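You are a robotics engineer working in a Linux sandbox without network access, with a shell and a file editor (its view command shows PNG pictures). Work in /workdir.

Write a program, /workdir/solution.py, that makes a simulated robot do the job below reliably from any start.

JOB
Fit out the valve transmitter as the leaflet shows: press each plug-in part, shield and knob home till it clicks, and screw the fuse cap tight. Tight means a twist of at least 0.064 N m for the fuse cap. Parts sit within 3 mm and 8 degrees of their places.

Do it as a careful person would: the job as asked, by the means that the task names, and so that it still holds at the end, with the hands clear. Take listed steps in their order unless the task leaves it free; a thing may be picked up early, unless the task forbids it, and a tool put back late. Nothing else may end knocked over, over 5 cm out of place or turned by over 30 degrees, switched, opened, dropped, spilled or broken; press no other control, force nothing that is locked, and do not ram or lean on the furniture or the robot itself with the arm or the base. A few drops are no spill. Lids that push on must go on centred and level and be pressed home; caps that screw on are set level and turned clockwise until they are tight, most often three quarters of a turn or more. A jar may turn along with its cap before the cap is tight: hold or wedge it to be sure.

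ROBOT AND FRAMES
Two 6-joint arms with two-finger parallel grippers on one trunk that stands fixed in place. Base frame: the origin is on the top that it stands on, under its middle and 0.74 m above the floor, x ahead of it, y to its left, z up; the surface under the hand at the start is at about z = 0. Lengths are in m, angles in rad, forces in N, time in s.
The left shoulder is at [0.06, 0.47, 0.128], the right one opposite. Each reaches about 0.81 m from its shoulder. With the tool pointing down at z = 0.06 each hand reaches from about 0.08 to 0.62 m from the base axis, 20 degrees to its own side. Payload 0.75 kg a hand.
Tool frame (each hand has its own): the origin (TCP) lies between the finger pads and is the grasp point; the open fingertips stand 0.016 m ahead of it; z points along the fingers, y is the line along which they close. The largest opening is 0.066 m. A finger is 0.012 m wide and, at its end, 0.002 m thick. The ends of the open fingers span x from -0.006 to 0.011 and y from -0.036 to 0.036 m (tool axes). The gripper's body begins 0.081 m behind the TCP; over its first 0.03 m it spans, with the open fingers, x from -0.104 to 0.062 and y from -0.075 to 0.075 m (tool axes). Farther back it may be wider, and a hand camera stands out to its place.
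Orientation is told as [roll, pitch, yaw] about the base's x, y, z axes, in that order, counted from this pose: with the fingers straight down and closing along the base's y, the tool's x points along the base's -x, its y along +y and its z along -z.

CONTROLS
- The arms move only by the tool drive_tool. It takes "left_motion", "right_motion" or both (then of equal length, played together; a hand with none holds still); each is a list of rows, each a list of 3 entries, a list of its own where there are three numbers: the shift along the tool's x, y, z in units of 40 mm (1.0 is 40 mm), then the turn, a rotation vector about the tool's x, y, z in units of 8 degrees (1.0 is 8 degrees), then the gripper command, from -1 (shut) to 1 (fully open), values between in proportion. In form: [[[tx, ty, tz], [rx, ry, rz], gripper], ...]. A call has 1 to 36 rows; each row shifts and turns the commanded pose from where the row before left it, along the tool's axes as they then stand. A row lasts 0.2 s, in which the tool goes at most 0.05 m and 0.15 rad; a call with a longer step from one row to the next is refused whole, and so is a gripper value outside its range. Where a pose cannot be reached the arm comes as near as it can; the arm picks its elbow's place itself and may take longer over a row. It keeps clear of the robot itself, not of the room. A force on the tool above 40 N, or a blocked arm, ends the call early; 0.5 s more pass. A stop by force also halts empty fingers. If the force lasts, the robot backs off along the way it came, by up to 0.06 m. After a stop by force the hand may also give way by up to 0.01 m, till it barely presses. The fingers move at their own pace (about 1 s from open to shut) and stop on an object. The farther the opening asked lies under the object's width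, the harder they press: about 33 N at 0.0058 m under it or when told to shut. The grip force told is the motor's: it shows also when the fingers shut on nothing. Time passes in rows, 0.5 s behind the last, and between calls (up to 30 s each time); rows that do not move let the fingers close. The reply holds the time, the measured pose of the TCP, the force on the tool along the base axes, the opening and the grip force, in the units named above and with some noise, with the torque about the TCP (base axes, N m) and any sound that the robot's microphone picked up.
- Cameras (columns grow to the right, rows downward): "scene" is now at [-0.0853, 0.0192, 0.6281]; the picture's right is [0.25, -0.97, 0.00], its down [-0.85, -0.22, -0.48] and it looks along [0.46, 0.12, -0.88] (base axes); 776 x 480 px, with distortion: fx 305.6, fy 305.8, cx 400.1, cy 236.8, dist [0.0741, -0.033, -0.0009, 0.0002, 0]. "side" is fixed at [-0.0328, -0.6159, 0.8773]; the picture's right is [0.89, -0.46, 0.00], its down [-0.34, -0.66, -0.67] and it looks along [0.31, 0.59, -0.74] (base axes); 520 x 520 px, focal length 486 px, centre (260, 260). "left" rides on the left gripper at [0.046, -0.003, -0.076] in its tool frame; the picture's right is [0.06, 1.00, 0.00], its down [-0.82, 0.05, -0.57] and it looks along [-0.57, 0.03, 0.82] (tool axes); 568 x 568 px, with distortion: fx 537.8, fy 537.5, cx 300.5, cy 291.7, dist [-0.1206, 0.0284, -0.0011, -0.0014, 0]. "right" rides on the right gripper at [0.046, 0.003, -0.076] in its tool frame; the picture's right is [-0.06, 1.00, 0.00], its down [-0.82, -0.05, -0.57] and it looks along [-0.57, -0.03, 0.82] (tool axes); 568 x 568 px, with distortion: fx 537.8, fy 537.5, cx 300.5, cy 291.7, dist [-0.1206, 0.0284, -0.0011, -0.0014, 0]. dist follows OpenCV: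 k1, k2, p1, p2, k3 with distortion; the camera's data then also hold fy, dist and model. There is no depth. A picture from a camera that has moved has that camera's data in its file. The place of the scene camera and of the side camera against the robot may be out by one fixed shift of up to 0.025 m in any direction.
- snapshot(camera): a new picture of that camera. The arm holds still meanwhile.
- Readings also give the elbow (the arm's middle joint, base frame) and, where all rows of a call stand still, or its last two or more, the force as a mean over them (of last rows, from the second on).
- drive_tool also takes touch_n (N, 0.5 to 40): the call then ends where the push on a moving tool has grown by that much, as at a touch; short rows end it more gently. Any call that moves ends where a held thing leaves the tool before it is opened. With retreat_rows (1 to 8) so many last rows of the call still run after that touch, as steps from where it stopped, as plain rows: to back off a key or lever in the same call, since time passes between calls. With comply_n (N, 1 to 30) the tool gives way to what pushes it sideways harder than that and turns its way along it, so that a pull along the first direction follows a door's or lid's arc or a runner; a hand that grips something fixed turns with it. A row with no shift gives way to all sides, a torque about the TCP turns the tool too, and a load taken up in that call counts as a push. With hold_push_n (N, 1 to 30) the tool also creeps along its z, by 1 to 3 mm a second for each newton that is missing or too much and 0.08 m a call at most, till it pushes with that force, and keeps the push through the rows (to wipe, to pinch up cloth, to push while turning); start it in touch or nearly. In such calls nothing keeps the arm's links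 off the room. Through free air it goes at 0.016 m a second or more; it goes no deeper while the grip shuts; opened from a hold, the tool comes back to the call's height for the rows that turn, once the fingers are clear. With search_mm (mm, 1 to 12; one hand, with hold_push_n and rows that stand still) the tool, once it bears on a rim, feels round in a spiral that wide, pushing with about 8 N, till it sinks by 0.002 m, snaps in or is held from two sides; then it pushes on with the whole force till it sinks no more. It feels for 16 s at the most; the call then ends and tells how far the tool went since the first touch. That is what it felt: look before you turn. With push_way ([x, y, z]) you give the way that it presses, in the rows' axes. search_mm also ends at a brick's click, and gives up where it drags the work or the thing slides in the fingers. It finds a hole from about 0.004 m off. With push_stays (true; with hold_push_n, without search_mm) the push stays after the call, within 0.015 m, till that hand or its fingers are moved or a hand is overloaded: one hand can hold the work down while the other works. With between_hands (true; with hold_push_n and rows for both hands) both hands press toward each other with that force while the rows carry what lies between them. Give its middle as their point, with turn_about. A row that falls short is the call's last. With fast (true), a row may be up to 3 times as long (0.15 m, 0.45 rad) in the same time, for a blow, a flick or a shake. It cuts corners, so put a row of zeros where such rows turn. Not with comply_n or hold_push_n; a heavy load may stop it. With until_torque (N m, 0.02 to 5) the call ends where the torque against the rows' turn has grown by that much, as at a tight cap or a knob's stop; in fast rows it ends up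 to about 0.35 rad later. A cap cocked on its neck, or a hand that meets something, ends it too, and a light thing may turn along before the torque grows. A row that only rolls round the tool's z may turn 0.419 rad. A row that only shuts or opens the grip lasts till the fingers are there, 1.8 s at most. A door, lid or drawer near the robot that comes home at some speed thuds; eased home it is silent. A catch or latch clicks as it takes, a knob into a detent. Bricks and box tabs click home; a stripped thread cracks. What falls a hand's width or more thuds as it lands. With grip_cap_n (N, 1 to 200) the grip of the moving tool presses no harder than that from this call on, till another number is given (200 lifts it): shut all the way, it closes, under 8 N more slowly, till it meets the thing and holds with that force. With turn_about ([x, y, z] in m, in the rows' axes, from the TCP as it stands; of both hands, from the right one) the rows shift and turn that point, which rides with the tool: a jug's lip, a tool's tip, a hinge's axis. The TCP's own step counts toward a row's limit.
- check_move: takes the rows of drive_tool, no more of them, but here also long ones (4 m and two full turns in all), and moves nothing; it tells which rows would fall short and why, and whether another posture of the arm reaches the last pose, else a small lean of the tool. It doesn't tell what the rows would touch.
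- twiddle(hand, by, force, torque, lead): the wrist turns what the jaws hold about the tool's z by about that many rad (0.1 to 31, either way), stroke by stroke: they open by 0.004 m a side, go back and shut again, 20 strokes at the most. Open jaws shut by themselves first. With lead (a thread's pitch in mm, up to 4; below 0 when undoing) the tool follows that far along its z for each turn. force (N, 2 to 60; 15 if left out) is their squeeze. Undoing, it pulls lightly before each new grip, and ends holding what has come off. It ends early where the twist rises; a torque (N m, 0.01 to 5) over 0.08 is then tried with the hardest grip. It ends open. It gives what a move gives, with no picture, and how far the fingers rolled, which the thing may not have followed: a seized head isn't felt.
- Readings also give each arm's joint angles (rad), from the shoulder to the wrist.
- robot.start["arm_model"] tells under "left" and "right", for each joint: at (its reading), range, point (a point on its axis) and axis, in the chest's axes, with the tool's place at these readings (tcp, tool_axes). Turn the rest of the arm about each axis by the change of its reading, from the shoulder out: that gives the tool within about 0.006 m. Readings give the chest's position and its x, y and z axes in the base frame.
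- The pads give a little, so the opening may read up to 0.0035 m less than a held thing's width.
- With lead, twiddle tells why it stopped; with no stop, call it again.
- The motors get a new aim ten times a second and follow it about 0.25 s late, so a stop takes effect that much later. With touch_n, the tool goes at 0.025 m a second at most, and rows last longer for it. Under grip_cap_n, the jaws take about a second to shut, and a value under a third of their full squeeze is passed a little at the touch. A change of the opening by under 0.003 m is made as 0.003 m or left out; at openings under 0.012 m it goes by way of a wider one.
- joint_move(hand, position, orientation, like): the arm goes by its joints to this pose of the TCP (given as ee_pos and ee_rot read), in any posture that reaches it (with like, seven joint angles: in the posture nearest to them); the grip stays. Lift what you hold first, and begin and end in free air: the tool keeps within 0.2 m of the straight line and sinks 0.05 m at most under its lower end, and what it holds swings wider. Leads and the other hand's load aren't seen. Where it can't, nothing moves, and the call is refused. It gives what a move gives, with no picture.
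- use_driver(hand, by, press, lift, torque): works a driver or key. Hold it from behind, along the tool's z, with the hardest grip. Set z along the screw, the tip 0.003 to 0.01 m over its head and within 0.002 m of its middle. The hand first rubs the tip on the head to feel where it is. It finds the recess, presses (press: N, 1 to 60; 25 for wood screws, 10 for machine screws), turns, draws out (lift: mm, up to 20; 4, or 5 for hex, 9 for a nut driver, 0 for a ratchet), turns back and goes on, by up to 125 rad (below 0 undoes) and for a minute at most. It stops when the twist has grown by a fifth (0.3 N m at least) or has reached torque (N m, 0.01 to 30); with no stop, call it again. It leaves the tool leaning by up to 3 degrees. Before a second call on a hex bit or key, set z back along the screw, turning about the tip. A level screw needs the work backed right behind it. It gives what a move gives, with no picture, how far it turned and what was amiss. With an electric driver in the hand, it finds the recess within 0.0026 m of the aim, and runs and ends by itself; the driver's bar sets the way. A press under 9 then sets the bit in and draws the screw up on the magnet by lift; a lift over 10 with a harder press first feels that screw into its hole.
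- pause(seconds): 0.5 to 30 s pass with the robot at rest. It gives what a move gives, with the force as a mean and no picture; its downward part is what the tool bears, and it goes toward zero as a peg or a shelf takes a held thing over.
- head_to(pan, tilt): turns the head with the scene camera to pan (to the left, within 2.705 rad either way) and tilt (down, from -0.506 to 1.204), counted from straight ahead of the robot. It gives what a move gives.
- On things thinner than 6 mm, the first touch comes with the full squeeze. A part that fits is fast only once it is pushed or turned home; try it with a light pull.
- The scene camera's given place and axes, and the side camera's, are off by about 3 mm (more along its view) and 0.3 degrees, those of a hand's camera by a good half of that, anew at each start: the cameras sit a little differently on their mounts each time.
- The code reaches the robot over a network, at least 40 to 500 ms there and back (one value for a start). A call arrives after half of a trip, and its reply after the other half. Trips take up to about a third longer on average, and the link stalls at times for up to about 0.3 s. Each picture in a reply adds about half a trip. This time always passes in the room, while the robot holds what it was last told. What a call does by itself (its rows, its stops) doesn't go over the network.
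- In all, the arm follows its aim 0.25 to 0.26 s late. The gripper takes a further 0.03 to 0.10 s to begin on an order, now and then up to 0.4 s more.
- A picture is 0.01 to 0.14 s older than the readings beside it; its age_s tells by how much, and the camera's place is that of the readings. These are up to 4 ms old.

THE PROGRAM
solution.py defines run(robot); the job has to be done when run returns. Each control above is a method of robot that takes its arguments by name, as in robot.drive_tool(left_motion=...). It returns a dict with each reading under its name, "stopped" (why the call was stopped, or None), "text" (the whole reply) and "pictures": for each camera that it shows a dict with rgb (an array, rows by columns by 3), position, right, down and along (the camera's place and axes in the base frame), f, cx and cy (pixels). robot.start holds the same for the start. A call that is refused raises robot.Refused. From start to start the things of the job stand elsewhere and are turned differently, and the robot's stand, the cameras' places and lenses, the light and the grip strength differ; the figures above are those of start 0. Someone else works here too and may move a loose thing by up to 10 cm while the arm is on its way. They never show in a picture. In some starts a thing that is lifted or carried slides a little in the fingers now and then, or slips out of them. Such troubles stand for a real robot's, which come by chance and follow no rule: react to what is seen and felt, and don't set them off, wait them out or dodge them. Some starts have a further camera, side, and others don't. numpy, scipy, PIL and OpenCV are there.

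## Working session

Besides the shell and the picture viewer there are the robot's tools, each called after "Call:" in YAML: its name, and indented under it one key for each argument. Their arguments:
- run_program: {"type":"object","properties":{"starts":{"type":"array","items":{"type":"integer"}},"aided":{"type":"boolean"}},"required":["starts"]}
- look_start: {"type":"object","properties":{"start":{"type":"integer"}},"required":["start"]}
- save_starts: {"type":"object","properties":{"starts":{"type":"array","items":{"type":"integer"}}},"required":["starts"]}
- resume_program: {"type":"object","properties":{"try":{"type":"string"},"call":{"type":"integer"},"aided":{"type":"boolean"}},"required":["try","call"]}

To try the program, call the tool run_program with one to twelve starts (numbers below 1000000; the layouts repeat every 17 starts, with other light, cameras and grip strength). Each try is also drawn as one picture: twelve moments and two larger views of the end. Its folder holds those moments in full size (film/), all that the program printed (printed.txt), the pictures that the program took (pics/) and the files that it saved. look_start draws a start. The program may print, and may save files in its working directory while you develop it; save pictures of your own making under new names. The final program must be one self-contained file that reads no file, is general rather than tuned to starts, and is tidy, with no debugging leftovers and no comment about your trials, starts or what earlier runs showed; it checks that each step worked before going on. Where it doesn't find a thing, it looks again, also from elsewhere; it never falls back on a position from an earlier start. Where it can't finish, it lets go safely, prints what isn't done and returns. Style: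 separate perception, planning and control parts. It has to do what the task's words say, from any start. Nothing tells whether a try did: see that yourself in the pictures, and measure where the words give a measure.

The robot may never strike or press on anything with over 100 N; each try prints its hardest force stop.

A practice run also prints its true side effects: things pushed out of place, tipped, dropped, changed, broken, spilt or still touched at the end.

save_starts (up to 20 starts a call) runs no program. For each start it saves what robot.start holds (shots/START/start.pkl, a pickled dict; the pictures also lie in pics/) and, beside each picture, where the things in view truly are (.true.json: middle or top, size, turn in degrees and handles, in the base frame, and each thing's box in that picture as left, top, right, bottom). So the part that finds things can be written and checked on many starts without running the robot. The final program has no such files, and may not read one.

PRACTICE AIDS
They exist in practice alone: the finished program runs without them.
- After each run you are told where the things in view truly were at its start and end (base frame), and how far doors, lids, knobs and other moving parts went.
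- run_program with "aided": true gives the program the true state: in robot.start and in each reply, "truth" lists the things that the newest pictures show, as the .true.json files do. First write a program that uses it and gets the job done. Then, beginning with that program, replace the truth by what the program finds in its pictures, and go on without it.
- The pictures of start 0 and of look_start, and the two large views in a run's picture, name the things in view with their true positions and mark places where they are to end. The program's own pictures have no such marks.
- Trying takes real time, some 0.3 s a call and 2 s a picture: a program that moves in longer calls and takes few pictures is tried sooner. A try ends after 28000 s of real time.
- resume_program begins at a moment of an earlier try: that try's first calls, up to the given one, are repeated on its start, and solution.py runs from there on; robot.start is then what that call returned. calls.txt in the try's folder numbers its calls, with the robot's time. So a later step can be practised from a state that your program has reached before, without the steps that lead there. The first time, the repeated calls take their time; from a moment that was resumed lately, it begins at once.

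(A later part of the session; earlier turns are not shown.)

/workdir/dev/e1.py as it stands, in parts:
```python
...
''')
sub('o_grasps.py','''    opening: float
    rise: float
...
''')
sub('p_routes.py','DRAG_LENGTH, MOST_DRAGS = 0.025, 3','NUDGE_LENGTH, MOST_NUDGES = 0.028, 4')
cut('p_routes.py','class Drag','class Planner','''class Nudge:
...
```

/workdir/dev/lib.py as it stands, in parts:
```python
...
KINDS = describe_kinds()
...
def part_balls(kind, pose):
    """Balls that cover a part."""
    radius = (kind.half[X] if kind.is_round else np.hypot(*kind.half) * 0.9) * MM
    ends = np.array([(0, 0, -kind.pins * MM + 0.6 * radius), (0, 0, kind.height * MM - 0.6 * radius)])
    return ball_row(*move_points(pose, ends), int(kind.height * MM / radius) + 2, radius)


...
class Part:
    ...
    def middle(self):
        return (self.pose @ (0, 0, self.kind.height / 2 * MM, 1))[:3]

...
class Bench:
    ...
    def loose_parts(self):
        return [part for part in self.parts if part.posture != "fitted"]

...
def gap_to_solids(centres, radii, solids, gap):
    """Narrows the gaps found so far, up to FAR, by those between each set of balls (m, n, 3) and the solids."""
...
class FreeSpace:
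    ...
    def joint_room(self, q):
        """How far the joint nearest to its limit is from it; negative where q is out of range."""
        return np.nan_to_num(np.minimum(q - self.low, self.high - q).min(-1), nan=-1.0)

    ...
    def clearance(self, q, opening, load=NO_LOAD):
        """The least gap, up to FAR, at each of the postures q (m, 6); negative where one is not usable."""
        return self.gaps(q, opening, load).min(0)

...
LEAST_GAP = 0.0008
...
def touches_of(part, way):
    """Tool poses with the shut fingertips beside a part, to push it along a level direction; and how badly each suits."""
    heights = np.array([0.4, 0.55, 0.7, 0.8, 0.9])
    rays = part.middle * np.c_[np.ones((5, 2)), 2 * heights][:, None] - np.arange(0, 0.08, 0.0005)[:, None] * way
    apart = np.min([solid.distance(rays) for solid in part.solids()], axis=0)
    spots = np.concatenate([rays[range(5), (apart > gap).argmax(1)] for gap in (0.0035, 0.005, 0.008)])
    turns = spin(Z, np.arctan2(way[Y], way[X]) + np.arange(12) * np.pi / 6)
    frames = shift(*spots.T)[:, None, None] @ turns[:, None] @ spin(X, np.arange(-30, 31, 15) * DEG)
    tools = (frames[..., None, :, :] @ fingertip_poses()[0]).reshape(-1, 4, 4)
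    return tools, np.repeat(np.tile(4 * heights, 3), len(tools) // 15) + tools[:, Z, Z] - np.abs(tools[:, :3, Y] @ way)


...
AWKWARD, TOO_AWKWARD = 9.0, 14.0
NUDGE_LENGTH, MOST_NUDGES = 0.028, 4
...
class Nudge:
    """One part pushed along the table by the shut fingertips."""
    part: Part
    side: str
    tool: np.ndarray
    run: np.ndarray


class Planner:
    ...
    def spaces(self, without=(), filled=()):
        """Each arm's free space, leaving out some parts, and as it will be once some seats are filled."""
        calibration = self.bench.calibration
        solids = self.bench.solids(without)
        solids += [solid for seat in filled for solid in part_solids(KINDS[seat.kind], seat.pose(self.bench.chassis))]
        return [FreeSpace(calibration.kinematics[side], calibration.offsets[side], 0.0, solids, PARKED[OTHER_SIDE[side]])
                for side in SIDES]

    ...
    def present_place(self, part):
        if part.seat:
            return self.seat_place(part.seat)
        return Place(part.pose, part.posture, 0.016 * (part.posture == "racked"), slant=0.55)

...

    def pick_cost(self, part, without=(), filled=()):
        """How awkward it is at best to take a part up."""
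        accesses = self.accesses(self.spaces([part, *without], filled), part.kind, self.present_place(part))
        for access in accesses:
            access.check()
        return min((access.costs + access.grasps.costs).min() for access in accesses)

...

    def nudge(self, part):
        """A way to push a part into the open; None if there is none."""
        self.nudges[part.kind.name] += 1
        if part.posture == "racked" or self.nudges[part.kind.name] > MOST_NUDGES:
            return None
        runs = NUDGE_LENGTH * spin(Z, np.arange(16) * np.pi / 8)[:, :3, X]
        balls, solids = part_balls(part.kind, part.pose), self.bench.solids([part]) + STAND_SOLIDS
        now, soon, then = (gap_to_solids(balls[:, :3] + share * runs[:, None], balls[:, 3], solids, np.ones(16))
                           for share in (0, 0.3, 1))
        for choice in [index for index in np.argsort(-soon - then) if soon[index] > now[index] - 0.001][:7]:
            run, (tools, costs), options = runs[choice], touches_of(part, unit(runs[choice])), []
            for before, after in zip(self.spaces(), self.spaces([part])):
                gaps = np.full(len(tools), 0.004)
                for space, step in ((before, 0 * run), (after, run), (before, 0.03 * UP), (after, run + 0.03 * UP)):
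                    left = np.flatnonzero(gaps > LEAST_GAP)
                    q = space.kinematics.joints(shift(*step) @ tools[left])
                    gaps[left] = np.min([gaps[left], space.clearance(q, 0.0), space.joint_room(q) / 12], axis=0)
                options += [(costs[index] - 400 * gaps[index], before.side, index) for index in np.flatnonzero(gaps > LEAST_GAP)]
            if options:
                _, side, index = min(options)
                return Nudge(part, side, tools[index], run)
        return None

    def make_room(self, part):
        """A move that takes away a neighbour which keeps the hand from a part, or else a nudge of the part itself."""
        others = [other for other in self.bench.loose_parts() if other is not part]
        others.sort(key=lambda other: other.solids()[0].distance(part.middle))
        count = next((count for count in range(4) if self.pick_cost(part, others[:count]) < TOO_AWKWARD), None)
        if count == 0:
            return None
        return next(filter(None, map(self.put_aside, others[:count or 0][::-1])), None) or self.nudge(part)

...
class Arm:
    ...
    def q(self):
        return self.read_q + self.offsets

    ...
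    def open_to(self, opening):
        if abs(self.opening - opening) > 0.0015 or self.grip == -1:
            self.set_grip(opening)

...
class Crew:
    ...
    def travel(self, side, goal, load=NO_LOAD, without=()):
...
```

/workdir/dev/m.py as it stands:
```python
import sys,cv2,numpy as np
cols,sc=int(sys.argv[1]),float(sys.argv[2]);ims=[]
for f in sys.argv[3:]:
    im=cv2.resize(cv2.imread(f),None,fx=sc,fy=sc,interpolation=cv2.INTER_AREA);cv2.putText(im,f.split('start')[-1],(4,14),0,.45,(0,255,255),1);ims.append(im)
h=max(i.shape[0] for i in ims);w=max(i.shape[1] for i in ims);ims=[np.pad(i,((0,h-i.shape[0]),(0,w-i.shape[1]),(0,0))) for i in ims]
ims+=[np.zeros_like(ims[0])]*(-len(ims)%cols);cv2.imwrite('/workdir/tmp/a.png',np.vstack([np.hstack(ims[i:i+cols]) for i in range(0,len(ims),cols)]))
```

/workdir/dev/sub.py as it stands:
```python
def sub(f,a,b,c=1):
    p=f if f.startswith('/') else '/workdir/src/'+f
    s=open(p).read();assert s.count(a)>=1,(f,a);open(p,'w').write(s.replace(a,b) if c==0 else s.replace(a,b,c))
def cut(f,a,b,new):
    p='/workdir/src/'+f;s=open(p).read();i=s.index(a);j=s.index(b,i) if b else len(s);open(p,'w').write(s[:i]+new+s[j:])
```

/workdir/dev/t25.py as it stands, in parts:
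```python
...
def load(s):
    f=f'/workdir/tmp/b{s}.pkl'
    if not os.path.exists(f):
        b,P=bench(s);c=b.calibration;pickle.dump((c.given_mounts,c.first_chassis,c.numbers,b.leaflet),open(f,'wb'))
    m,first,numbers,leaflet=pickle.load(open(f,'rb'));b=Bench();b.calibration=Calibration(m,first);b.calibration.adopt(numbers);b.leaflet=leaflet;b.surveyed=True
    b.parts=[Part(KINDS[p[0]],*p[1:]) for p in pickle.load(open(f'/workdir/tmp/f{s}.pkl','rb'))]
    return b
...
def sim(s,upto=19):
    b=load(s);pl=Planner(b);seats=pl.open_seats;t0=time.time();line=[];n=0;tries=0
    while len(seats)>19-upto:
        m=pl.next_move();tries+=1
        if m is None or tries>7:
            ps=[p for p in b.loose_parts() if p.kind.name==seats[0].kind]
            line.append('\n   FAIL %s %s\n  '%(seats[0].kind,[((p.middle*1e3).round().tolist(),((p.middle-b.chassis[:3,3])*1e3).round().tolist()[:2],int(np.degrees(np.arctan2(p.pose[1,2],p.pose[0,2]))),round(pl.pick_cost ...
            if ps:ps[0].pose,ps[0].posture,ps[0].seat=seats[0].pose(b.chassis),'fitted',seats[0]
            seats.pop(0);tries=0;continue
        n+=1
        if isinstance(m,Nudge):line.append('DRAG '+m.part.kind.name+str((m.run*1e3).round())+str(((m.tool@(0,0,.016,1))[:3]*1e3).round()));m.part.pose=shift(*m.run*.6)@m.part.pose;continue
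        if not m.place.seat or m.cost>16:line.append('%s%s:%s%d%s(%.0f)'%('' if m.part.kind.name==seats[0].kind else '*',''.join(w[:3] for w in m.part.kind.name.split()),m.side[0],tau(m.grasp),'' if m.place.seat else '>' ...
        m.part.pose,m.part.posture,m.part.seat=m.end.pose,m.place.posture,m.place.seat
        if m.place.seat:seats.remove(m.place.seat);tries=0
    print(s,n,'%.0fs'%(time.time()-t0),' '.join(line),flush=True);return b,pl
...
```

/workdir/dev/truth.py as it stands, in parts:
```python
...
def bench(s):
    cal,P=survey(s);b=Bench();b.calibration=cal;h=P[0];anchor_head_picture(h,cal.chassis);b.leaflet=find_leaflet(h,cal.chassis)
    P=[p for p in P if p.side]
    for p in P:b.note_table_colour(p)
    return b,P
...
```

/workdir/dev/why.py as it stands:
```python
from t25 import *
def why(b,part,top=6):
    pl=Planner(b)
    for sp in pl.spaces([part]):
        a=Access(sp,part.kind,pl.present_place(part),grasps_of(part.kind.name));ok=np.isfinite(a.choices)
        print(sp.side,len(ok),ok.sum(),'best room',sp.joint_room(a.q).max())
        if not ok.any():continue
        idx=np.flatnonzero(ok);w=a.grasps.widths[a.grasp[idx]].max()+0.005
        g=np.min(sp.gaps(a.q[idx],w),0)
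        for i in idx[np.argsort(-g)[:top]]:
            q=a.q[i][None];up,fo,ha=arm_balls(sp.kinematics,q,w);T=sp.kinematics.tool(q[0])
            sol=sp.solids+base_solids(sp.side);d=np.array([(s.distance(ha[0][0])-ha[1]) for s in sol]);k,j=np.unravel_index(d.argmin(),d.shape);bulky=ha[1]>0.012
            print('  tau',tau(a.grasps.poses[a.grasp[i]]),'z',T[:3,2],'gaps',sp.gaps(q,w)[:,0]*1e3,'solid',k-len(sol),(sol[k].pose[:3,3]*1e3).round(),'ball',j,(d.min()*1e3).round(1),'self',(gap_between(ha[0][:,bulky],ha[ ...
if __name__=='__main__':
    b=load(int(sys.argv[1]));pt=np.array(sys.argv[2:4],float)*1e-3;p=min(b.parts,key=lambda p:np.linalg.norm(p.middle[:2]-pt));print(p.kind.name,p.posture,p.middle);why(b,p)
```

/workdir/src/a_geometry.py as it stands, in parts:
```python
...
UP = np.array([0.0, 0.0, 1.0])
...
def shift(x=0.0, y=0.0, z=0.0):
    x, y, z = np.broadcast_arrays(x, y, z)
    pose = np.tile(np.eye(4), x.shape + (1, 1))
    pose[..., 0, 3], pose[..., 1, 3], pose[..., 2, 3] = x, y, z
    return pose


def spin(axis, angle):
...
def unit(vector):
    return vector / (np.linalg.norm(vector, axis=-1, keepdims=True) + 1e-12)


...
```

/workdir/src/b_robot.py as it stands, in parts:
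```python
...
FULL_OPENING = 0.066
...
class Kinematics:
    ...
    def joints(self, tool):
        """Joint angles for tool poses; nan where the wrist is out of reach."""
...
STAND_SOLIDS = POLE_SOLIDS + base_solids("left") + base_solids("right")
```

```bash
cd /workdir/dev && export OMP_NUM_THREADS=1 OPENBLAS_NUM_THREADS=1 && cat > t47.py <<'EOF'
from why import *
b,pl=sim(5,4)
p=min(b.loose_parts(),key=lambda p:np.linalg.norm(p.middle[:2]-(.02,.346)))
print(p.kind.name,p.middle,pl.pick_cost(p))
why(b,p)
print([(q.kind.name,(q.middle*1e3).round().tolist()) for q in b.loose_parts() if np.linalg.norm(q.middle-p.middle)<.25])
pickle.dump([(q.kind.name,q.pose,q.posture,q.seat) for q in b.parts],open('/workdir/tmp/l5.pkl','wb'))
for dx in (0,.01,.02,.03):
  row=[]
  for dy in (-.02,-.01,0,.01):
    old=p.pose;p.pose=shift(dx,dy,0)@old;row.append(round(pl.pick_cost(p),1));p.pose=old
  print(dx,row)
EOF
python t47.py; python m.py 2 1 ../shots/5/pics/000_scene.png ../shots/5/pics/000_side.png
```

```text
5 5 37s outval:l120>lyin(21)
cooler [0.018 0.345 0.009] inf
left 19704 18 best room 0.491003377325094
  tau 50 z [-0.544  0.542 -0.64 ] gaps [-12.264  -1.183] solid -3 [ 60. 470.   6.] ball 30 3.1 self [45.] q [-1.28  0.21  2.48 -0.39  1.29 -0.22]
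  tau 50 z [-0.544  0.542 -0.64 ] gaps [-14.761  -3.679] solid -3 [ 60. 470.   6.] ball 30 2.3 self [45.] q [-1.28  0.21  2.48 -0.39  1.28 -0.21]
  tau 50 z [-0.544  0.542 -0.64 ] gaps [-17.258  -6.176] solid -3 [ 60. 470.   6.] ball 30 1.6 self [45.] q [-1.28  0.22  2.49 -0.39  1.27 -0.21]
  tau 50 z [-0.544  0.542 -0.64 ] gaps [-19.758  -8.676] solid -3 [ 60. 470.   6.] ball 30 1.6 self [45.] q [-1.28  0.23  2.49 -0.39  1.26 -0.21]
  tau 50 z [-0.544  0.542 -0.64 ] gaps [-22.258 -11.176] solid -3 [ 60. 470.   6.] ball 30 1.6 self [45.] q [-1.28  0.24  2.49 -0.39  1.25 -0.2 ]
  tau 50 z [-0.544  0.542 -0.64 ] gaps [-24.758 -13.676] solid -3 [ 60. 470.   6.] ball 30 1.9 self [45.] q [-1.28  0.25  2.49 -0.4   1.24 -0.2 ]
right 19704 0 best room -1.0
[('cooler', [18.0, 345.0, 9.0])]
0 [np.float64(5.2), np.float64(6.3), np.float64(inf), np.float64(inf)]
0.01 [np.float64(5.1), np.float64(5.3), np.float64(inf), np.float64(inf)]
0.02 [np.float64(4.2), np.float64(4.4), np.float64(inf), np.float64(inf)]
0.03 [np.float64(3.3), np.float64(4.0), np.float64(inf), np.float64(inf)]
```

View /workdir/tmp/a.png

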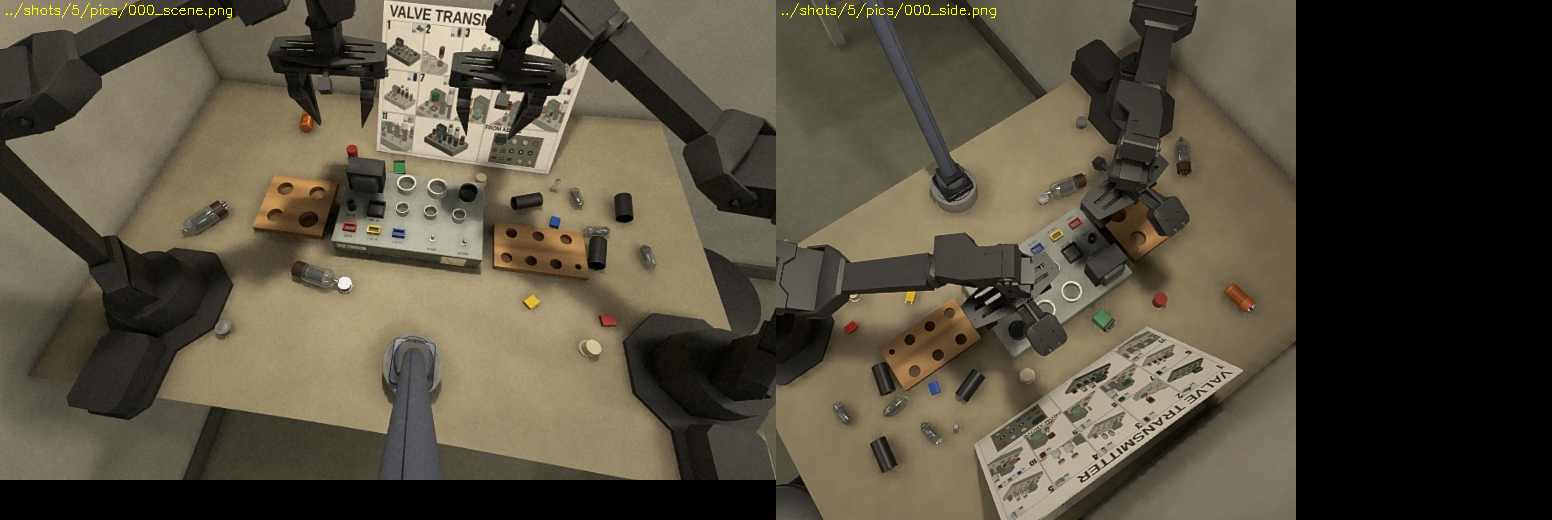

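```bash
cd /workdir/dev && export OMP_NUM_THREADS=1 OPENBLAS_NUM_THREADS=1 && cat > t48.py <<'EOF'
from why import *
b=load(5);b.parts=[Part(KINDS[k],pose,posture) for k,pose,posture,seat in pickle.load(open('/workdir/tmp/l5.pkl','rb'))]
pl=Planner(b)
part=min(b.parts,key=lambda p:np.linalg.norm(p.middle[:2]-(.02,.346)))
runs = NUDGE_LENGTH * spin(Z, np.arange(16) * np.pi / 8)[:, :3, X]
for run in runs:
    t0=time.time()
    (tools, costs), options = touches_of(part, unit(run)), []
    for before, after in zip(pl.spaces(), pl.spaces([part])):
        gaps = np.full(len(tools), 0.004)
        for space, step in ((before, 0 * run), (after, run), (before, 0.03 * UP), (after, run + 0.03 * UP)):
            left = np.flatnonzero(gaps > LEAST_GAP)
            q = space.kinematics.joints(shift(*step) @ tools[left])
            gaps[left] = np.min([gaps[left], space.clearance(q, 0.0), space.joint_room(q) / 12], axis=0)
        options += [(costs[index] - 400 * gaps[index], before.side, index,gaps[index]) for index in np.flatnonzero(gaps > LEAST_GAP)]
    t1=time.time()
    old=part.pose;c=[]
    for share in (.6,1):
        part.pose=shift(*run*share)@old;c.append(round(float(pl.pick_cost(part)),1))
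    part.pose=old
    print((run*1e3).round(),len(options),min(options,default=None),c,round(t1-t0,1),round(time.time()-t1,1))
EOF
python t48.py; sed -n 1,400p ../src/u_handle.py
```

```text
[28.  0.  0.] 0 None [inf, inf] 0.2 7.7
[26. 11.  0.] 2 (np.float64(1.408041030556943), 'left', np.int64(9744), np.float64(0.0016562990438015236)) [inf, inf] 0.2 4.1
[20. 20.  0.] 0 None [inf, inf] 0.2 4.4
[11. 26.  0.] 0 None [inf, inf] 0.2 4.8
[ 0. 28.  0.] 0 None [inf, inf] 0.3 5.1
[-11.  26.   0.] 3 (np.float64(1.7617693541545831), 'left', np.int64(8919), np.float64(0.0019370417441911957)) [inf, inf] 0.3 4.8
[-20.  20.   0.] 10 (np.float64(-0.8460838672951748), 'left', np.int64(6884), np.float64(0.0033741430431237043)) [inf, inf] 0.3 5.9
[-26.  11.   0.] 5 (np.float64(-0.3977776681317126), 'left', np.int64(6828), np.float64(0.0012444441703962454)) [inf, inf] 0.3 6.0
[-28.   0.   0.] 15 (np.float64(-0.5274959982688926), 'left', np.int64(229), np.float64(0.0017852051253168487)) [inf, inf] 0.3 5.6
[-26. -11.   0.] 14 (np.float64(-1.4449744404278126), 'left', np.int64(6774), np.float64(0.0037888377212634125)) [inf, inf] 0.3 5.7
[-20. -20.   0.] 0 None [inf, 5.3] 0.2 5.9
[-11. -26.   0.] 0 None [13.0, 3.8] 0.2 4.7
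[ -0. -28.   0.] 0 None [8.5, 3.7] 0.2 5.0
[ 11. -26.   0.] 0 None [6.1, 3.5] 0.2 4.7
[ 20. -20.   0.] 0 None [5.1, 4.2] 0.1 4.6
[ 26. -11.   0.] 0 None [4.9, 4.1] 0.1 4.2


# ======================================================================
# Control: taking a part up and putting it down
# ======================================================================

FULL_GRIP = 200
FORCE_STEP, RIM_FORCE, HOME_FORCE, PRESS_FORCE = 3, 15, 24, 36
GIVE = 0.4      # the share of a sideways miss that is left to the socket's guidance at each step
# Where to aim, try by try, while a part lands on its rim: along the way that it can slide in the fingers.
AIMS = np.array([0, 0, 2, -2, 4, -4]) * MM


def press_home(crew, planner, part):
    """Presses on top of a part that stands in its seat; says whether it clicked."""
    side, tool = planner.pressing(part) or (None, None)
    if side is None:
        return False
    arm, above = crew.arms[side], shift(z=0.025) @ tool
    crew.park(OTHER_SIDE[side])
    crew.travel(side, arm.kinematics.joints(above))
    arm.open_to(PRESSES[part.kind.name][1] * MM)
    arm.relax()
    arm.go_straight(shift(z=0.007) @ tool, 0.15, True)
    arm.settle(shift(z=0.007) @ tool, np.array([0, 0, FINGER[0, 0]]))
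    arm.go_straight(shift(z=0.001) @ tool, 0.11)
    trace("   press", side, tool[:3, :3] * 100)
    clicks, force, height = arm.clicks, 0, arm.miss(tool, np.zeros(3))[Z]
    while arm.clicks <= clicks and force <= PRESS_FORCE and height > -0.008:
        if arm.push(shift(z=height - 0.0015) @ tool, part.pose[:3, 3], force):
            break
        before, height = height, arm.miss(tool, np.zeros(3))[Z]
        trace("   press", force, arm.miss(tool, np.zeros(3)) * 1e3, np.array(arm.reply[side + "_force"]))
        force += 2 * FORCE_STEP * (before - height < 0.001)
    arm.ease_off()
    arm.go_straight(above, 0.25)
    return arm.clicks > clicks


def nudge_part(crew, nudge):
    """Pushes a part along the table and looks where it has got to."""
    arm = crew.arms[nudge.side]
    crew.park(OTHER_SIDE[nudge.side])
    arm.open_to(0.0)
    crew.travel(nudge.side, arm.kinematics.joints(shift(z=0.03) @ nudge.tool))
    arm.relax()
    arm.go_straight(shift(z=0.01) @ nudge.tool, 0.2, True)
    arm.settle(shift(z=0.01) @ nudge.tool, tries=3)
    for step in (0 * nudge.run, nudge.run):
        if arm.go_straight(shift(*step) @ nudge.tool, 0.11):
            break
        trace("   nudge", arm.miss(nudge.tool, np.zeros(3)) * 1e3, np.array(arm.reply[nudge.side + "_force"]))
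    arm.go_straight(shift(z=0.03) @ arm.tool, 0.2)
    nudge.part.pose = shift(*0.7 * nudge.run) @ nudge.part.pose
    crew.examine(nudge.part)


class Handling:
    """Carries out one move."""

    def __init__(self, crew, planner, move):
        self.crew, self.bench, self.planner, self.move = crew, crew.bench, planner, move
        self.side, self.arm, self.part, self.kind = move.side, crew.arms[move.side], move.part, move.part.kind
        self.hold, self.earlier_clicks = None, crew.unexplained_clicks()

    def carry_out(self):
        try:
            tool = self.find_grasp()
            if tool is not None:
                self.take(tool)
                self.deliver()
        except Trouble:
            self.back_out()
            raise

    def fail(self, tool, reason):
        self.planner.setbacks.append((self.side, tool))
        raise Trouble(reason % self.kind.name)

    def go(self, tool, load=NO_LOAD, without=()):
        goal = self.arm.kinematics.joints(tool)
        if np.isnan(goal).any():
            raise Trouble("the %s arm does not reach" % self.side)
        self.crew.travel(self.side, goal, load, without)

    def rise(self, height, pace=0.3):
        self.arm.go_straight(shift(z=height) @ self.arm.tool, pace)

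    # ---- taking up

    def last_look(self, screens):
        """A picture of the part from just before the grasp, or else from elsewhere; in a list."""
        move, expected = self.move, self.move.start.pose
        view = view_before_grasp(self.crew.space(self.side, (), 0.0), self.bench.calibration.mounts[self.side],
                                 expected @ move.grasp, move.start.rise, self.part.middle, move.start.opening)
        if view:
            posture, opening = view
            self.crew.park(OTHER_SIDE[self.side])
            self.arm.open_to(min(self.arm.opening, opening))
            try:
                self.crew.travel(self.side, posture)
            except Trouble:
                self.fail(expected @ move.grasp, "there is no way to the %s")
            self.arm.open_to(opening)
            picture = self.crew.snap(self.side)
            if len(edge_samples(picture, self.kind.outline, expected, screens)[0]) >= 25:
                return [picture]
        return self.crew.look_closely(self.part.middle, UP, screens)

    def find_grasp(self):
        """Gives the tool pose for the grasp, or None if the part is not as the plan took it to be."""
        move, part, expected = self.move, self.part, self.move.start.pose
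        screens, part.pose = self.bench.screens_round(part), expected
        pictures = self.last_look(screens)
        if not pictures:
            self.fail(expected @ move.grasp, "there is no view of the %s")
        pose, evidence = track(pictures[0], part, screens)
        score = likeness(self.kind, pictures, [pose], screens)
        trace("   before grasp", evidence, score, to_vector(inverse(expected) @ pose) * 1e3)
        trace("PIC", "pre", pictures, [(self.kind.outline, pose)])
        is_clear = evidence > LEAST_EVIDENCE and score > LEAST_SCORE / 2
        if is_clear:
            part.pose = pose if part.posture == "racked" else slid_to(part, pose)
        if is_clear and part.posture == "lying" and part.certainty < 1:
            is_clear = right_way_round(part, pictures, screens)[1] > -0.08
        if not is_clear:
            self.crew.examine(part, pictures)
            if part not in self.bench.parts:
                return None
            pose = pose if is_near(pose, part.pose, 0.0025, 0.05) else part.pose
        return pose @ move.grasp if is_near(expected @ move.grasp, pose @ move.grasp, 0.004, 0.09) else None

    def take(self, tool):
        arm, start = self.arm, self.move.start
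        self.crew.park(OTHER_SIDE[self.side])
        above = start.raised(tool)
        arm.open_to(min(arm.opening, start.opening))
        try:
            if not is_near(arm.tool, above, 0.008, 0.15):
                self.go(above)
        except Trouble:
            self.fail(tool, "there is no way to the %s")
        arm.open_to(start.opening)
        arm.relax()
        for height, pace in ((max(start.rise - 0.009, 0.014), 0.3), (0.014, 0.2), (0.005, 0.15), (0.0, 0.1)):
            station = start.raised(tool, height)
            stopped = arm.go_straight(station, pace, height > 0.02)
            if height > 0.02:
                arm.settle(station, tolerance=0.0012, tries=3)
            if stopped or arm.miss(station, np.zeros(3))[Z] > 0.0035:
                arm.go_straight(above, 0.3)
                self.fail(tool, "the fingers do not get down to the %s")
        arm.settle(tool, tolerance=0.0013, tries=2)
        before = arm.tool
        arm.set_grip(0, grip_cap_n=FULL_GRIP)
        trace("   shut", arm.opening * 1e3, self.move.width * 1e3, (before - tool)[:3, 3] * 1e3, (arm.tool - tool)[:3, 3] * 1e3)
        if not self.move.width - 0.0045 < arm.opening < self.move.width + 0.002:
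            arm.set_grip(start.opening)
            arm.go_straight(above, 0.3)
            self.fail(tool, "the fingers have missed the %s")
        guesses = [inverse(self.move.grasp @ inverse(tool) @ moment) for moment in (before, arm.tool)]
        picture = self.crew.snap(self.side)
        self.hold, self.part.seat = Hold(self.kind, picture, arm.tool, guesses), None
        trace("PIC", "ref", [picture], [(self.kind.outline, self.held_pose)])
        if start.way[:2].any():
            self.rise(0.006, 0.15)
        arm.go_straight(above, 0.25)
        self.check_hold()

    @property
    def held_pose(self):
        return self.arm.tool @ self.hold.pose

    def is_holding(self):
        return self.hold is not None and self.arm.opening > self.move.width - 0.0055

    def has_clicked(self):
        return self.crew.unexplained_clicks() > self.earlier_clicks

    def check_hold(self, was_pushed=False):
        """Sees how the part sits in the fingers now; gives the picture."""
        if not self.is_holding():
            raise Trouble("the %s has slipped out of the fingers" % self.kind.name)
        picture = self.crew.snap(self.side)
        self.hold.follow(picture, self.arm.tool, was_pushed)
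        trace("PIC", "held", [picture], [(self.kind.outline, self.held_pose)])
        return picture

    # ---- putting down

    def tool_over(self, pose, height):
        return shift(z=height) @ pose @ inverse(self.hold.pose)

    def height_over(self, pose):
        return self.held_pose[Z, 3] - pose[Z, 3]

    def head_for(self, places):
        """Plans anew, for the best of the places that the present hold suits, or else for the table."""
        grasp = inverse(self.hold.pose)
        move = self.planner.redirect(self.move, grasp, places) or self.planner.way_to_table(self.move, grasp)
        if move is None:
            raise Trouble("there is nowhere to put the %s" % self.kind.name)
        self.move = move

    def bring_over(self, was_pushed=False):
        """Carries the part to above its place; gives the picture taken there."""
        picture = None
        for _ in range(5):
            if not is_near(self.move.grasp, inverse(self.hold.pose), 0.003, 0.07):
                trace("   ADAPT", to_vector(inverse(self.move.grasp) @ inverse(self.hold.pose)) * 1e3)
                self.head_for([self.move.place])
            elif picture:
                return picture
            end, lift = self.move.end.pose, self.move.place.lift
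            try:
                self.go(self.tool_over(end, lift + 0.016 if lift else LEAST_RISE),
                        part_balls(self.kind, self.hold.pose), [self.part])
            except Trouble:
                if self.is_holding():
                    self.fail(self.tool_over(end, 0), "the %s does not get to its place")
            picture = self.check_hold(was_pushed and picture is None)
        raise Trouble("the %s keeps sliding in the fingers" % self.kind.name)

    def deliver(self):
        misses, outcome = 0, None
        while misses < len(AIMS):
            picture = self.bring_over(outcome is not None)
            place, target = self.move.place, self.move.end.pose
            self.arm.relax()
            if not place.lift:
                return self.set_down(target)
            aside = AIMS[misses] * unit(np.cross(self.arm.tool[:3, Y], UP))
            aim = shift(*aside) @ self.chassis_error(picture) @ target
            outcome = self.lower_in(aim, place, RIM_FORCE + FORCE_STEP * (misses > 0))
            trace("   OUTCOME", outcome, target[:3, 3] * 1e3)
            if outcome == "home":
                return self.let_go(target, place.posture, place.seat)
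            if outcome == "silent":
                self.part.misfits[place.seat] += 1
                others = self.planner.seats_for(self.part)
                if place.seat in others:
                    return self.press_in(target, place.seat)
                self.hold.pose = inverse(self.arm.tool) @ shift(z=-min(self.height_over(target), 0)) @ self.held_pose
                self.head_for([self.planner.seat_place(seat) for seat in others])
            misses = {"blocked": misses + 1, "stopped short": misses + 3, "silent": 0}[outcome]
            self.rise(place.lift + 0.016 - self.height_over(target), 0.2)
        self.part.certainty = 0
        self.fail(self.tool_over(self.move.end.pose, 0), "the %s does not go in")

    def chassis_error(self, picture):
        """By how much the chassis shows away from where it is thought to be, round the place."""
        screens = [(part.kind.outline, part.pose) for part in self.bench.parts if part.seat]
        screens.append((self.kind.outline, self.held_pose))
        chassis, target = self.bench.chassis, self.move.end.pose
        fit = fit_outline(picture, CHASSIS_OUTLINE, chassis, [0.0007] * 3 + [0.002] * 3, (3, 2, 1.5, 1), screens)
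        error = (fit.pose @ inverse(chassis) @ target - target)[:2, 3]
        trace("   chassis", error * 1e3, fit.agreement, fit.count)
        sound = self.move.place.seat and fit.count > 100 and fit.agreement > 0.6 and np.linalg.norm(error) < 0.002
        return shift(*error) if sound else np.eye(4)

    def set_down(self, target):
        for height, pace in ((0.02, 0.3), (0.008, 0.2), (0.0, 0.1)):
            stopped = self.arm.go_straight(self.tool_over(target, height), pace, height > 0.01)
            if stopped or self.height_over(target) > max(height + 0.004, 0.007):
                self.rise(LEAST_RISE - height)
                self.fail(self.tool_over(target, 0), "something is under the %s")
        miss = (self.held_pose - target)[:2, 3]
        resting = shift(*miss, -target[Z, 3] + resting_pose(self.kind, self.move.place.posture)[Z, 3]) @ target
        self.arm.ease_off()
        self.let_go(resting, self.move.place.posture)

    def lower_to_rim(self, target, rim, lift):
        """Brings the part down to just over the rim that it has to pass; says whether it got there."""
        for height in np.linspace(rim, lift, int((lift - rim) / 0.011) + 1)[::-1] + 0.003:
            tool = self.tool_over(target, height)
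            if self.arm.go_straight(tool, 0.15, True) or self.height_over(target) > height + 0.007:
                return False
            self.arm.settle(tool, self.hold.pose[:3, 3], tries=5 if height < rim + 0.004 else 1)
            if self.height_over(target) > height + 0.004:
                return False
        trace("   hover", to_vector(inverse(target) @ self.held_pose) * 1e3)
        return True

    def lower_in(self, target, place, rim_force):
        """Lowers the part into its socket or hole, and pushes if it is to click.

        The outcome is "home", "stopped short" of the rim, "blocked" at it, or "silent": down, but without its click.
        """
        arm, seat = self.arm, place.seat
        rim = seat.depth if seat else place.lift - self.kind.pins * MM
        if not self.lower_to_rim(target, rim, place.lift):
            return "stopped short"
        clicks = bool(seat and seat.clicks)
        enough, home_force = 0.0015, HOME_FORCE + FORCE_STEP * self.part.misfits[seat]
        if self.kind.name.endswith("crystal"):
            rim_force -= 2 * FORCE_STEP     # more would twist it in the fingers
        if self.kind.name == "cooler":
            # It is let go as soon as it is on its valve, which a hand leaning on it would lever out of its socket.
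            enough, rim_force = rim - 0.0035, 0
        force, height, is_down, aim = 0, self.height_over(target), False, target
        while force <= (home_force if is_down else rim_force) and height > (-0.012 if clicks else enough):
            if force == 0 and height > enough + 0.001 * clicks + 0.0005:
                step = 0.006 if height > rim else 0.009
                arm.go_straight(self.tool_over(aim, max(height - step, enough - 0.0015 * (not clicks))), 0.11)
            else:
                arm.push(self.tool_over(aim, height - 0.0015), aim[:3, 3], force)
            before, height = height, self.height_over(target)
            trace("   sink", force, to_vector(inverse(target) @ self.held_pose) * 1e3, np.array(arm.reply[self.side + "_force"]))
            slides = is_down and force > RIM_FORCE and before - height > 0.0015
            is_down = clicks and height < rim - 0.003
            if slides or not self.is_holding() or is_down and self.has_clicked():
                break
            force += FORCE_STEP * (before - height < 0.001)
            if height < rim:
                aim = shift(*GIVE * (self.held_pose - aim)[:2, 3]) @ aim
        arm.ease_off()
        if self.has_clicked() if clicks else height < enough + 0.001:
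            return "home"
        return "silent" if is_down else "blocked"

    def press_in(self, pose, seat):
        """Leaves the part in its seat and presses on its top, which takes more force than a grip can pass on."""
        self.let_go(pose, "racked", seat)
        if self.has_clicked() or press_home(self.crew, self.planner, self.part):
            self.part.posture = "fitted"
        else:
            self.part.certainty = 0

    def let_go(self, pose, posture, seat=None):
        self.arm.set_grip(self.move.end.opening)
        self.hold = None
        self.part.pose, self.part.posture, self.part.seat = pose, posture, seat
        self.rise(self.move.end.rise)
        trace("   let go")

    def back_out(self):
        """After trouble: puts down what the hand still holds, or notes where it was lost."""
        if self.hold is None:
            return
        for _ in range(3):
            if not self.is_holding():
                break
            try:
                self.head_for([])
                self.bring_over()
                return self.set_down(self.move.end.pose)
            except Trouble:
                continue
        self.bench.lose(self.part, self.arm.tool[:3, 3])
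        self.arm.set_grip(self.move.width + 0.008)
        self.rise(0.02)
```

```bash
cd /workdir/dev && export OMP_NUM_THREADS=1 OPENBLAS_NUM_THREADS=1 && cat sub.py && cat > e2.py <<'EOF'
from sub import *
cut('p_routes','    def nudge(self, part):','    def make_room(','''    def way_to_push(self, part, run):
        """The best way to push a part by this much with a fingertip; None if there is none."""
        (tools, costs), options = touches_of(part, unit(run)), []
        for (before, after), aside in itertools.product(zip(self.spaces(), self.spaces([part])), (0, -1, 1)):
            opening, gaps = abs(aside) * FULL_OPENING, np.full(len(tools), 0.004)
            starts = tools @ shift(y=aside * (FULL_OPENING / 2 + 0.001))
            for space, step in ((before, 0 * run), (after, run), (before, 0.03 * UP), (after, run + 0.03 * UP)):
                left = np.flatnonzero(gaps > LEAST_GAP)
                q = space.kinematics.joints(shift(*step) @ starts[left])
                gaps[left] = np.min([gaps[left], space.clearance(q, opening), space.joint_room(q) / 12], axis=0)
            options += [Nudge(part, before.side, starts[index], opening, run, costs[index] - 400 * gaps[index])
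                        for index in np.flatnonzero(gaps > LEAST_GAP)]
        return min(options, key=lambda nudge: nudge.cost, default=None)

    def nudge(self, part):
        """A way to push a part to where it is easier to take up; None if there is none."""
        self.nudges[part.kind.name] += 1
        if part.posture == "racked" or self.nudges[part.kind.name] > MOST_NUDGES:
            return None
        runs = NUDGE_LENGTH * spin(Z, np.arange(16) * np.pi / 8)[:, :3, X]
        balls, solids = part_balls(part.kind, part.pose), self.bench.solids([part]) + STAND_SOLIDS
        now, soon, then = (gap_to_solids(balls[:, :3] + share * runs[:, None], balls[:, 3], solids, np.ones(16))
                           for share in (0, 0.3, 1))
        options = []
        for index in np.flatnonzero(np.minimum(soon, then) > np.minimum(now, 0.004) - 0.001):
            nudge = self.way_to_push(part, runs[index])
            if nudge:
                outlook = min(self.pick_cost(part, moved=0.7 * nudge.run), 2 * TOO_AWKWARD)
                options.append((outlook + nudge.cost - 100 * (soon + then)[index], nudge))
        return min(options, key=lambda option: option[0], default=(0, None))[1]

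''')
sub('p_routes','''    def pick_cost(self, part, without=(), filled=()):
        """How awkward it is at best to take a part up."""
        accesses = self.accesses(self.spaces([part, *without], filled), part.kind, self.present_place(part))
''','''    def pick_cost(self, part, without=(), filled=(), moved=(0, 0, 0)):
        """How awkward it is at best to take a part up, if need be once it is moved by so much."""
        place = replace(self.present_place(part), pose=shift(*moved) @ self.present_place(part).pose)
        accesses = self.accesses(self.spaces([part, *without], filled), part.kind, place)
''')
sub('p_routes','''    """One part pushed along the table by the shut fingertips."""
    part: Part
    side: str
    tool: np.ndarray
    run: np.ndarray
''','''    """One part pushed along the table by the shut fingertips, or by one of the open fingers."""
    part: Part
    side: str
    tool: np.ndarray
    opening: float
    run: np.ndarray
    cost: float
''')
sub('u_handle','''    arm.open_to(0.0)
    crew.travel(nudge.side,''','''    arm.open_to(nudge.opening)
    crew.travel(nudge.side,''')
sub('o_grasps','Tool poses with the shut fingertips beside a part','Poses of a fingertip beside a part')
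EOF
python e2.py && python build.py job.py 2>&1 | tail -3; cat build.py; sed -i 's/str(((m.tool@(0,0,.016,1))\[:3\]\*1e3).round()))/str(((m.tool@(0,0,.016,1))[:3]*1e3).round())+str((m.opening,round(m.cost,1))))/' t25.py; (python t25.py 5 & python t25.py 4; wait)
```

```text
def sub(f,a,b,c=1):
    p=f if f.startswith('/') else '/workdir/src/'+f
    s=open(p).read();assert s.count(a)>=1,(f,a);open(p,'w').write(s.replace(a,b) if c==0 else s.replace(a,b,c))
def cut(f,a,b,new):
    p='/workdir/src/'+f;s=open(p).read();i=s.index(a);j=s.index(b,i) if b else len(s);open(p,'w').write(s[:i]+new+s[j:])
import glob,sys,ast
TRACE='''

import time as _time
_OUT=[]
def trace(*a):
    if not _OUT:_OUT.append(open("out.txt","a"))
    with np.printoptions(precision=1,suppress=True,linewidth=250):print(*[round(float(x),3) if isinstance(x,(float,np.floating)) else x for x in a],file=_OUT[0],flush=True)
'''
def source():
    return ''.join(open(f).read() for f in sorted(glob.glob('/workdir/src/[a-z]_*.py')))
def strip(s):
    lines=s.split('\n');drop=set()
    for n in ast.walk(ast.parse(s)):
        if isinstance(n,ast.Expr) and isinstance(n.value,ast.Call) and getattr(n.value.func,'id','')=='trace':drop|=set(range(n.lineno-1,n.end_lineno))
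    return '\n'.join(l for i,l in enumerate(lines) if i not in drop)
if __name__=='__main__':
    s=source()
    open('/workdir/dev/lib.py','w').write(s+'\n\nVERBOSE=[]\ndef trace(*a):\n    if VERBOSE:\n        with np.printoptions(precision=1,suppress=True,linewidth=250):print(*[round(float(x),3) if isinstance(x,(float,np.floating)) else x for x in a])\n')
    if len(sys.argv)>1:
        open('/workdir/solution.py','w').write(strip(s) if sys.argv[1]=='final' else s+TRACE+'\n\n'+open(sys.argv[1]).read())Traceback (most recent call last):
  File "/workdir/dev/e2.py", line 2, in <module>
    cut('p_routes','    def nudge(self, part):','    def make_room(','''    def way_to_push(self, part, run):
    ~~~^^^^^^^^^^^^^^^^^^^^^^^^^^^^^^^^^^^^^^^^^^^^^^^^^^^^^^^^^^^^^^^^^^^^^^^^^^^^^^^^^^^^^^^^^^^^^^^^^^^^^^
            """The best way to push a part by this much with a fingertip; None if there is none."""
            ^^^^^^^^^^^^^^^^^^^^^^^^^^^^^^^^^^^^^^^^^^^^^^^^^^^^^^^^^^^^^^^^^^^^^^^^^^^^^^^^^^^^^^^
    ...<28 lines>...
    
    
    ''')
    ^^^^
  File "/workdir/dev/sub.py", line 5, in cut
    p='/workdir/src/'+f;s=open(p).read();i=s.index(a);j=s.index(b,i) if b else len(s);open(p,'w').write(s[:i]+new+s[j:])
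                          ~~~~^^^
FileNotFoundError: [Errno 2] No such file or directory: '/workdir/src/p_routes'
Traceback (most recent call last):
  File "/workdir/dev/t25.py", line 29, in <module>
    for s in map(int,sys.argv[1:]):sim(s)
                                   ~~~^^^
  File "/workdir/dev/t25.py", line 23, in sim
    if isinstance(m,Nudge):line.append('DRAG '+m.part.kind.name+str((m.run*1e3).round())+str(((m.tool@(0,0,.016,1))[:3]*1e3).round())+str((m.opening,round(m.cost,1))));m.part.pose=shift(*m.run*.6)@m.part.pose;continue
                                                                                                                                           ^^^^^^^^^
AttributeError: 'Nudge' object has no attribute 'opening'
Traceback (most recent call last):
  File "/workdir/dev/t25.py", line 29, in <module>
    for s in map(int,sys.argv[1:]):sim(s)
                                   ~~~^^^
  File "/workdir/dev/t25.py", line 23, in sim
    if isinstance(m,Nudge):line.append('DRAG '+m.part.kind.name+str((m.run*1e3).round())+str(((m.tool@(0,0,.016,1))[:3]*1e3).round())+str((m.opening,round(m.cost,1))));m.part.pose=shift(*m.run*.6)@m.part.pose;continue
                                                                                                                                           ^^^^^^^^^
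AttributeError: 'Nudge' object has no attribute 'opening'
```

```bash
cd /workdir/dev && export OMP_NUM_THREADS=1 OPENBLAS_NUM_THREADS=1 && cat > sub.py <<'EOF'
def path(f):return f if f.startswith('/') else '/workdir/src/'+f+('' if f.endswith('.py') else '.py')
def sub(f,a,b,c=1):
    p=path(f)
    s=open(p).read();assert s.count(a)>=1,(f,a);open(p,'w').write(s.replace(a,b) if c==0 else s.replace(a,b,c))
def cut(f,a,b,new):
    p=path(f);s=open(p).read();i=s.index(a);j=s.index(b,i) if b else len(s);open(p,'w').write(s[:i]+new+s[j:])
EOF
python e2.py && python build.py job.py 2>&1 | tail -3; (python t25.py 5 & python t25.py 4; wait)
```

```text
5 28 201s outval:l120>lyin(21) DRAG cooler[ 26. -11.   0.][-18. 323.  25.](0.066, np.float64(2.6)) shi:r-80(16) rel:l80>lyin(30) redcry:r-80>lyin(44) redcry:r40>rack(32) yelcry:r100>lyin(42) yelcry:r40>rack(31) blucry:r95>lyin(41) blucry:r40>rack(31)
4 29 221s coi:l95>lyin(22) outval:l-115>lyin(21) smaval:r105>lyin(23) DRAG small valve[ -0. -28.   0.][ 265. -356.   21.](0.066, np.float64(0.9)) rel:l-110>lyin(26) redcry:r120>lyin(46) redcry:r40>rack(32) yelcry:r40>rack(31) blucry:r85>lyin(42) blucry:r40>rack(31)
```

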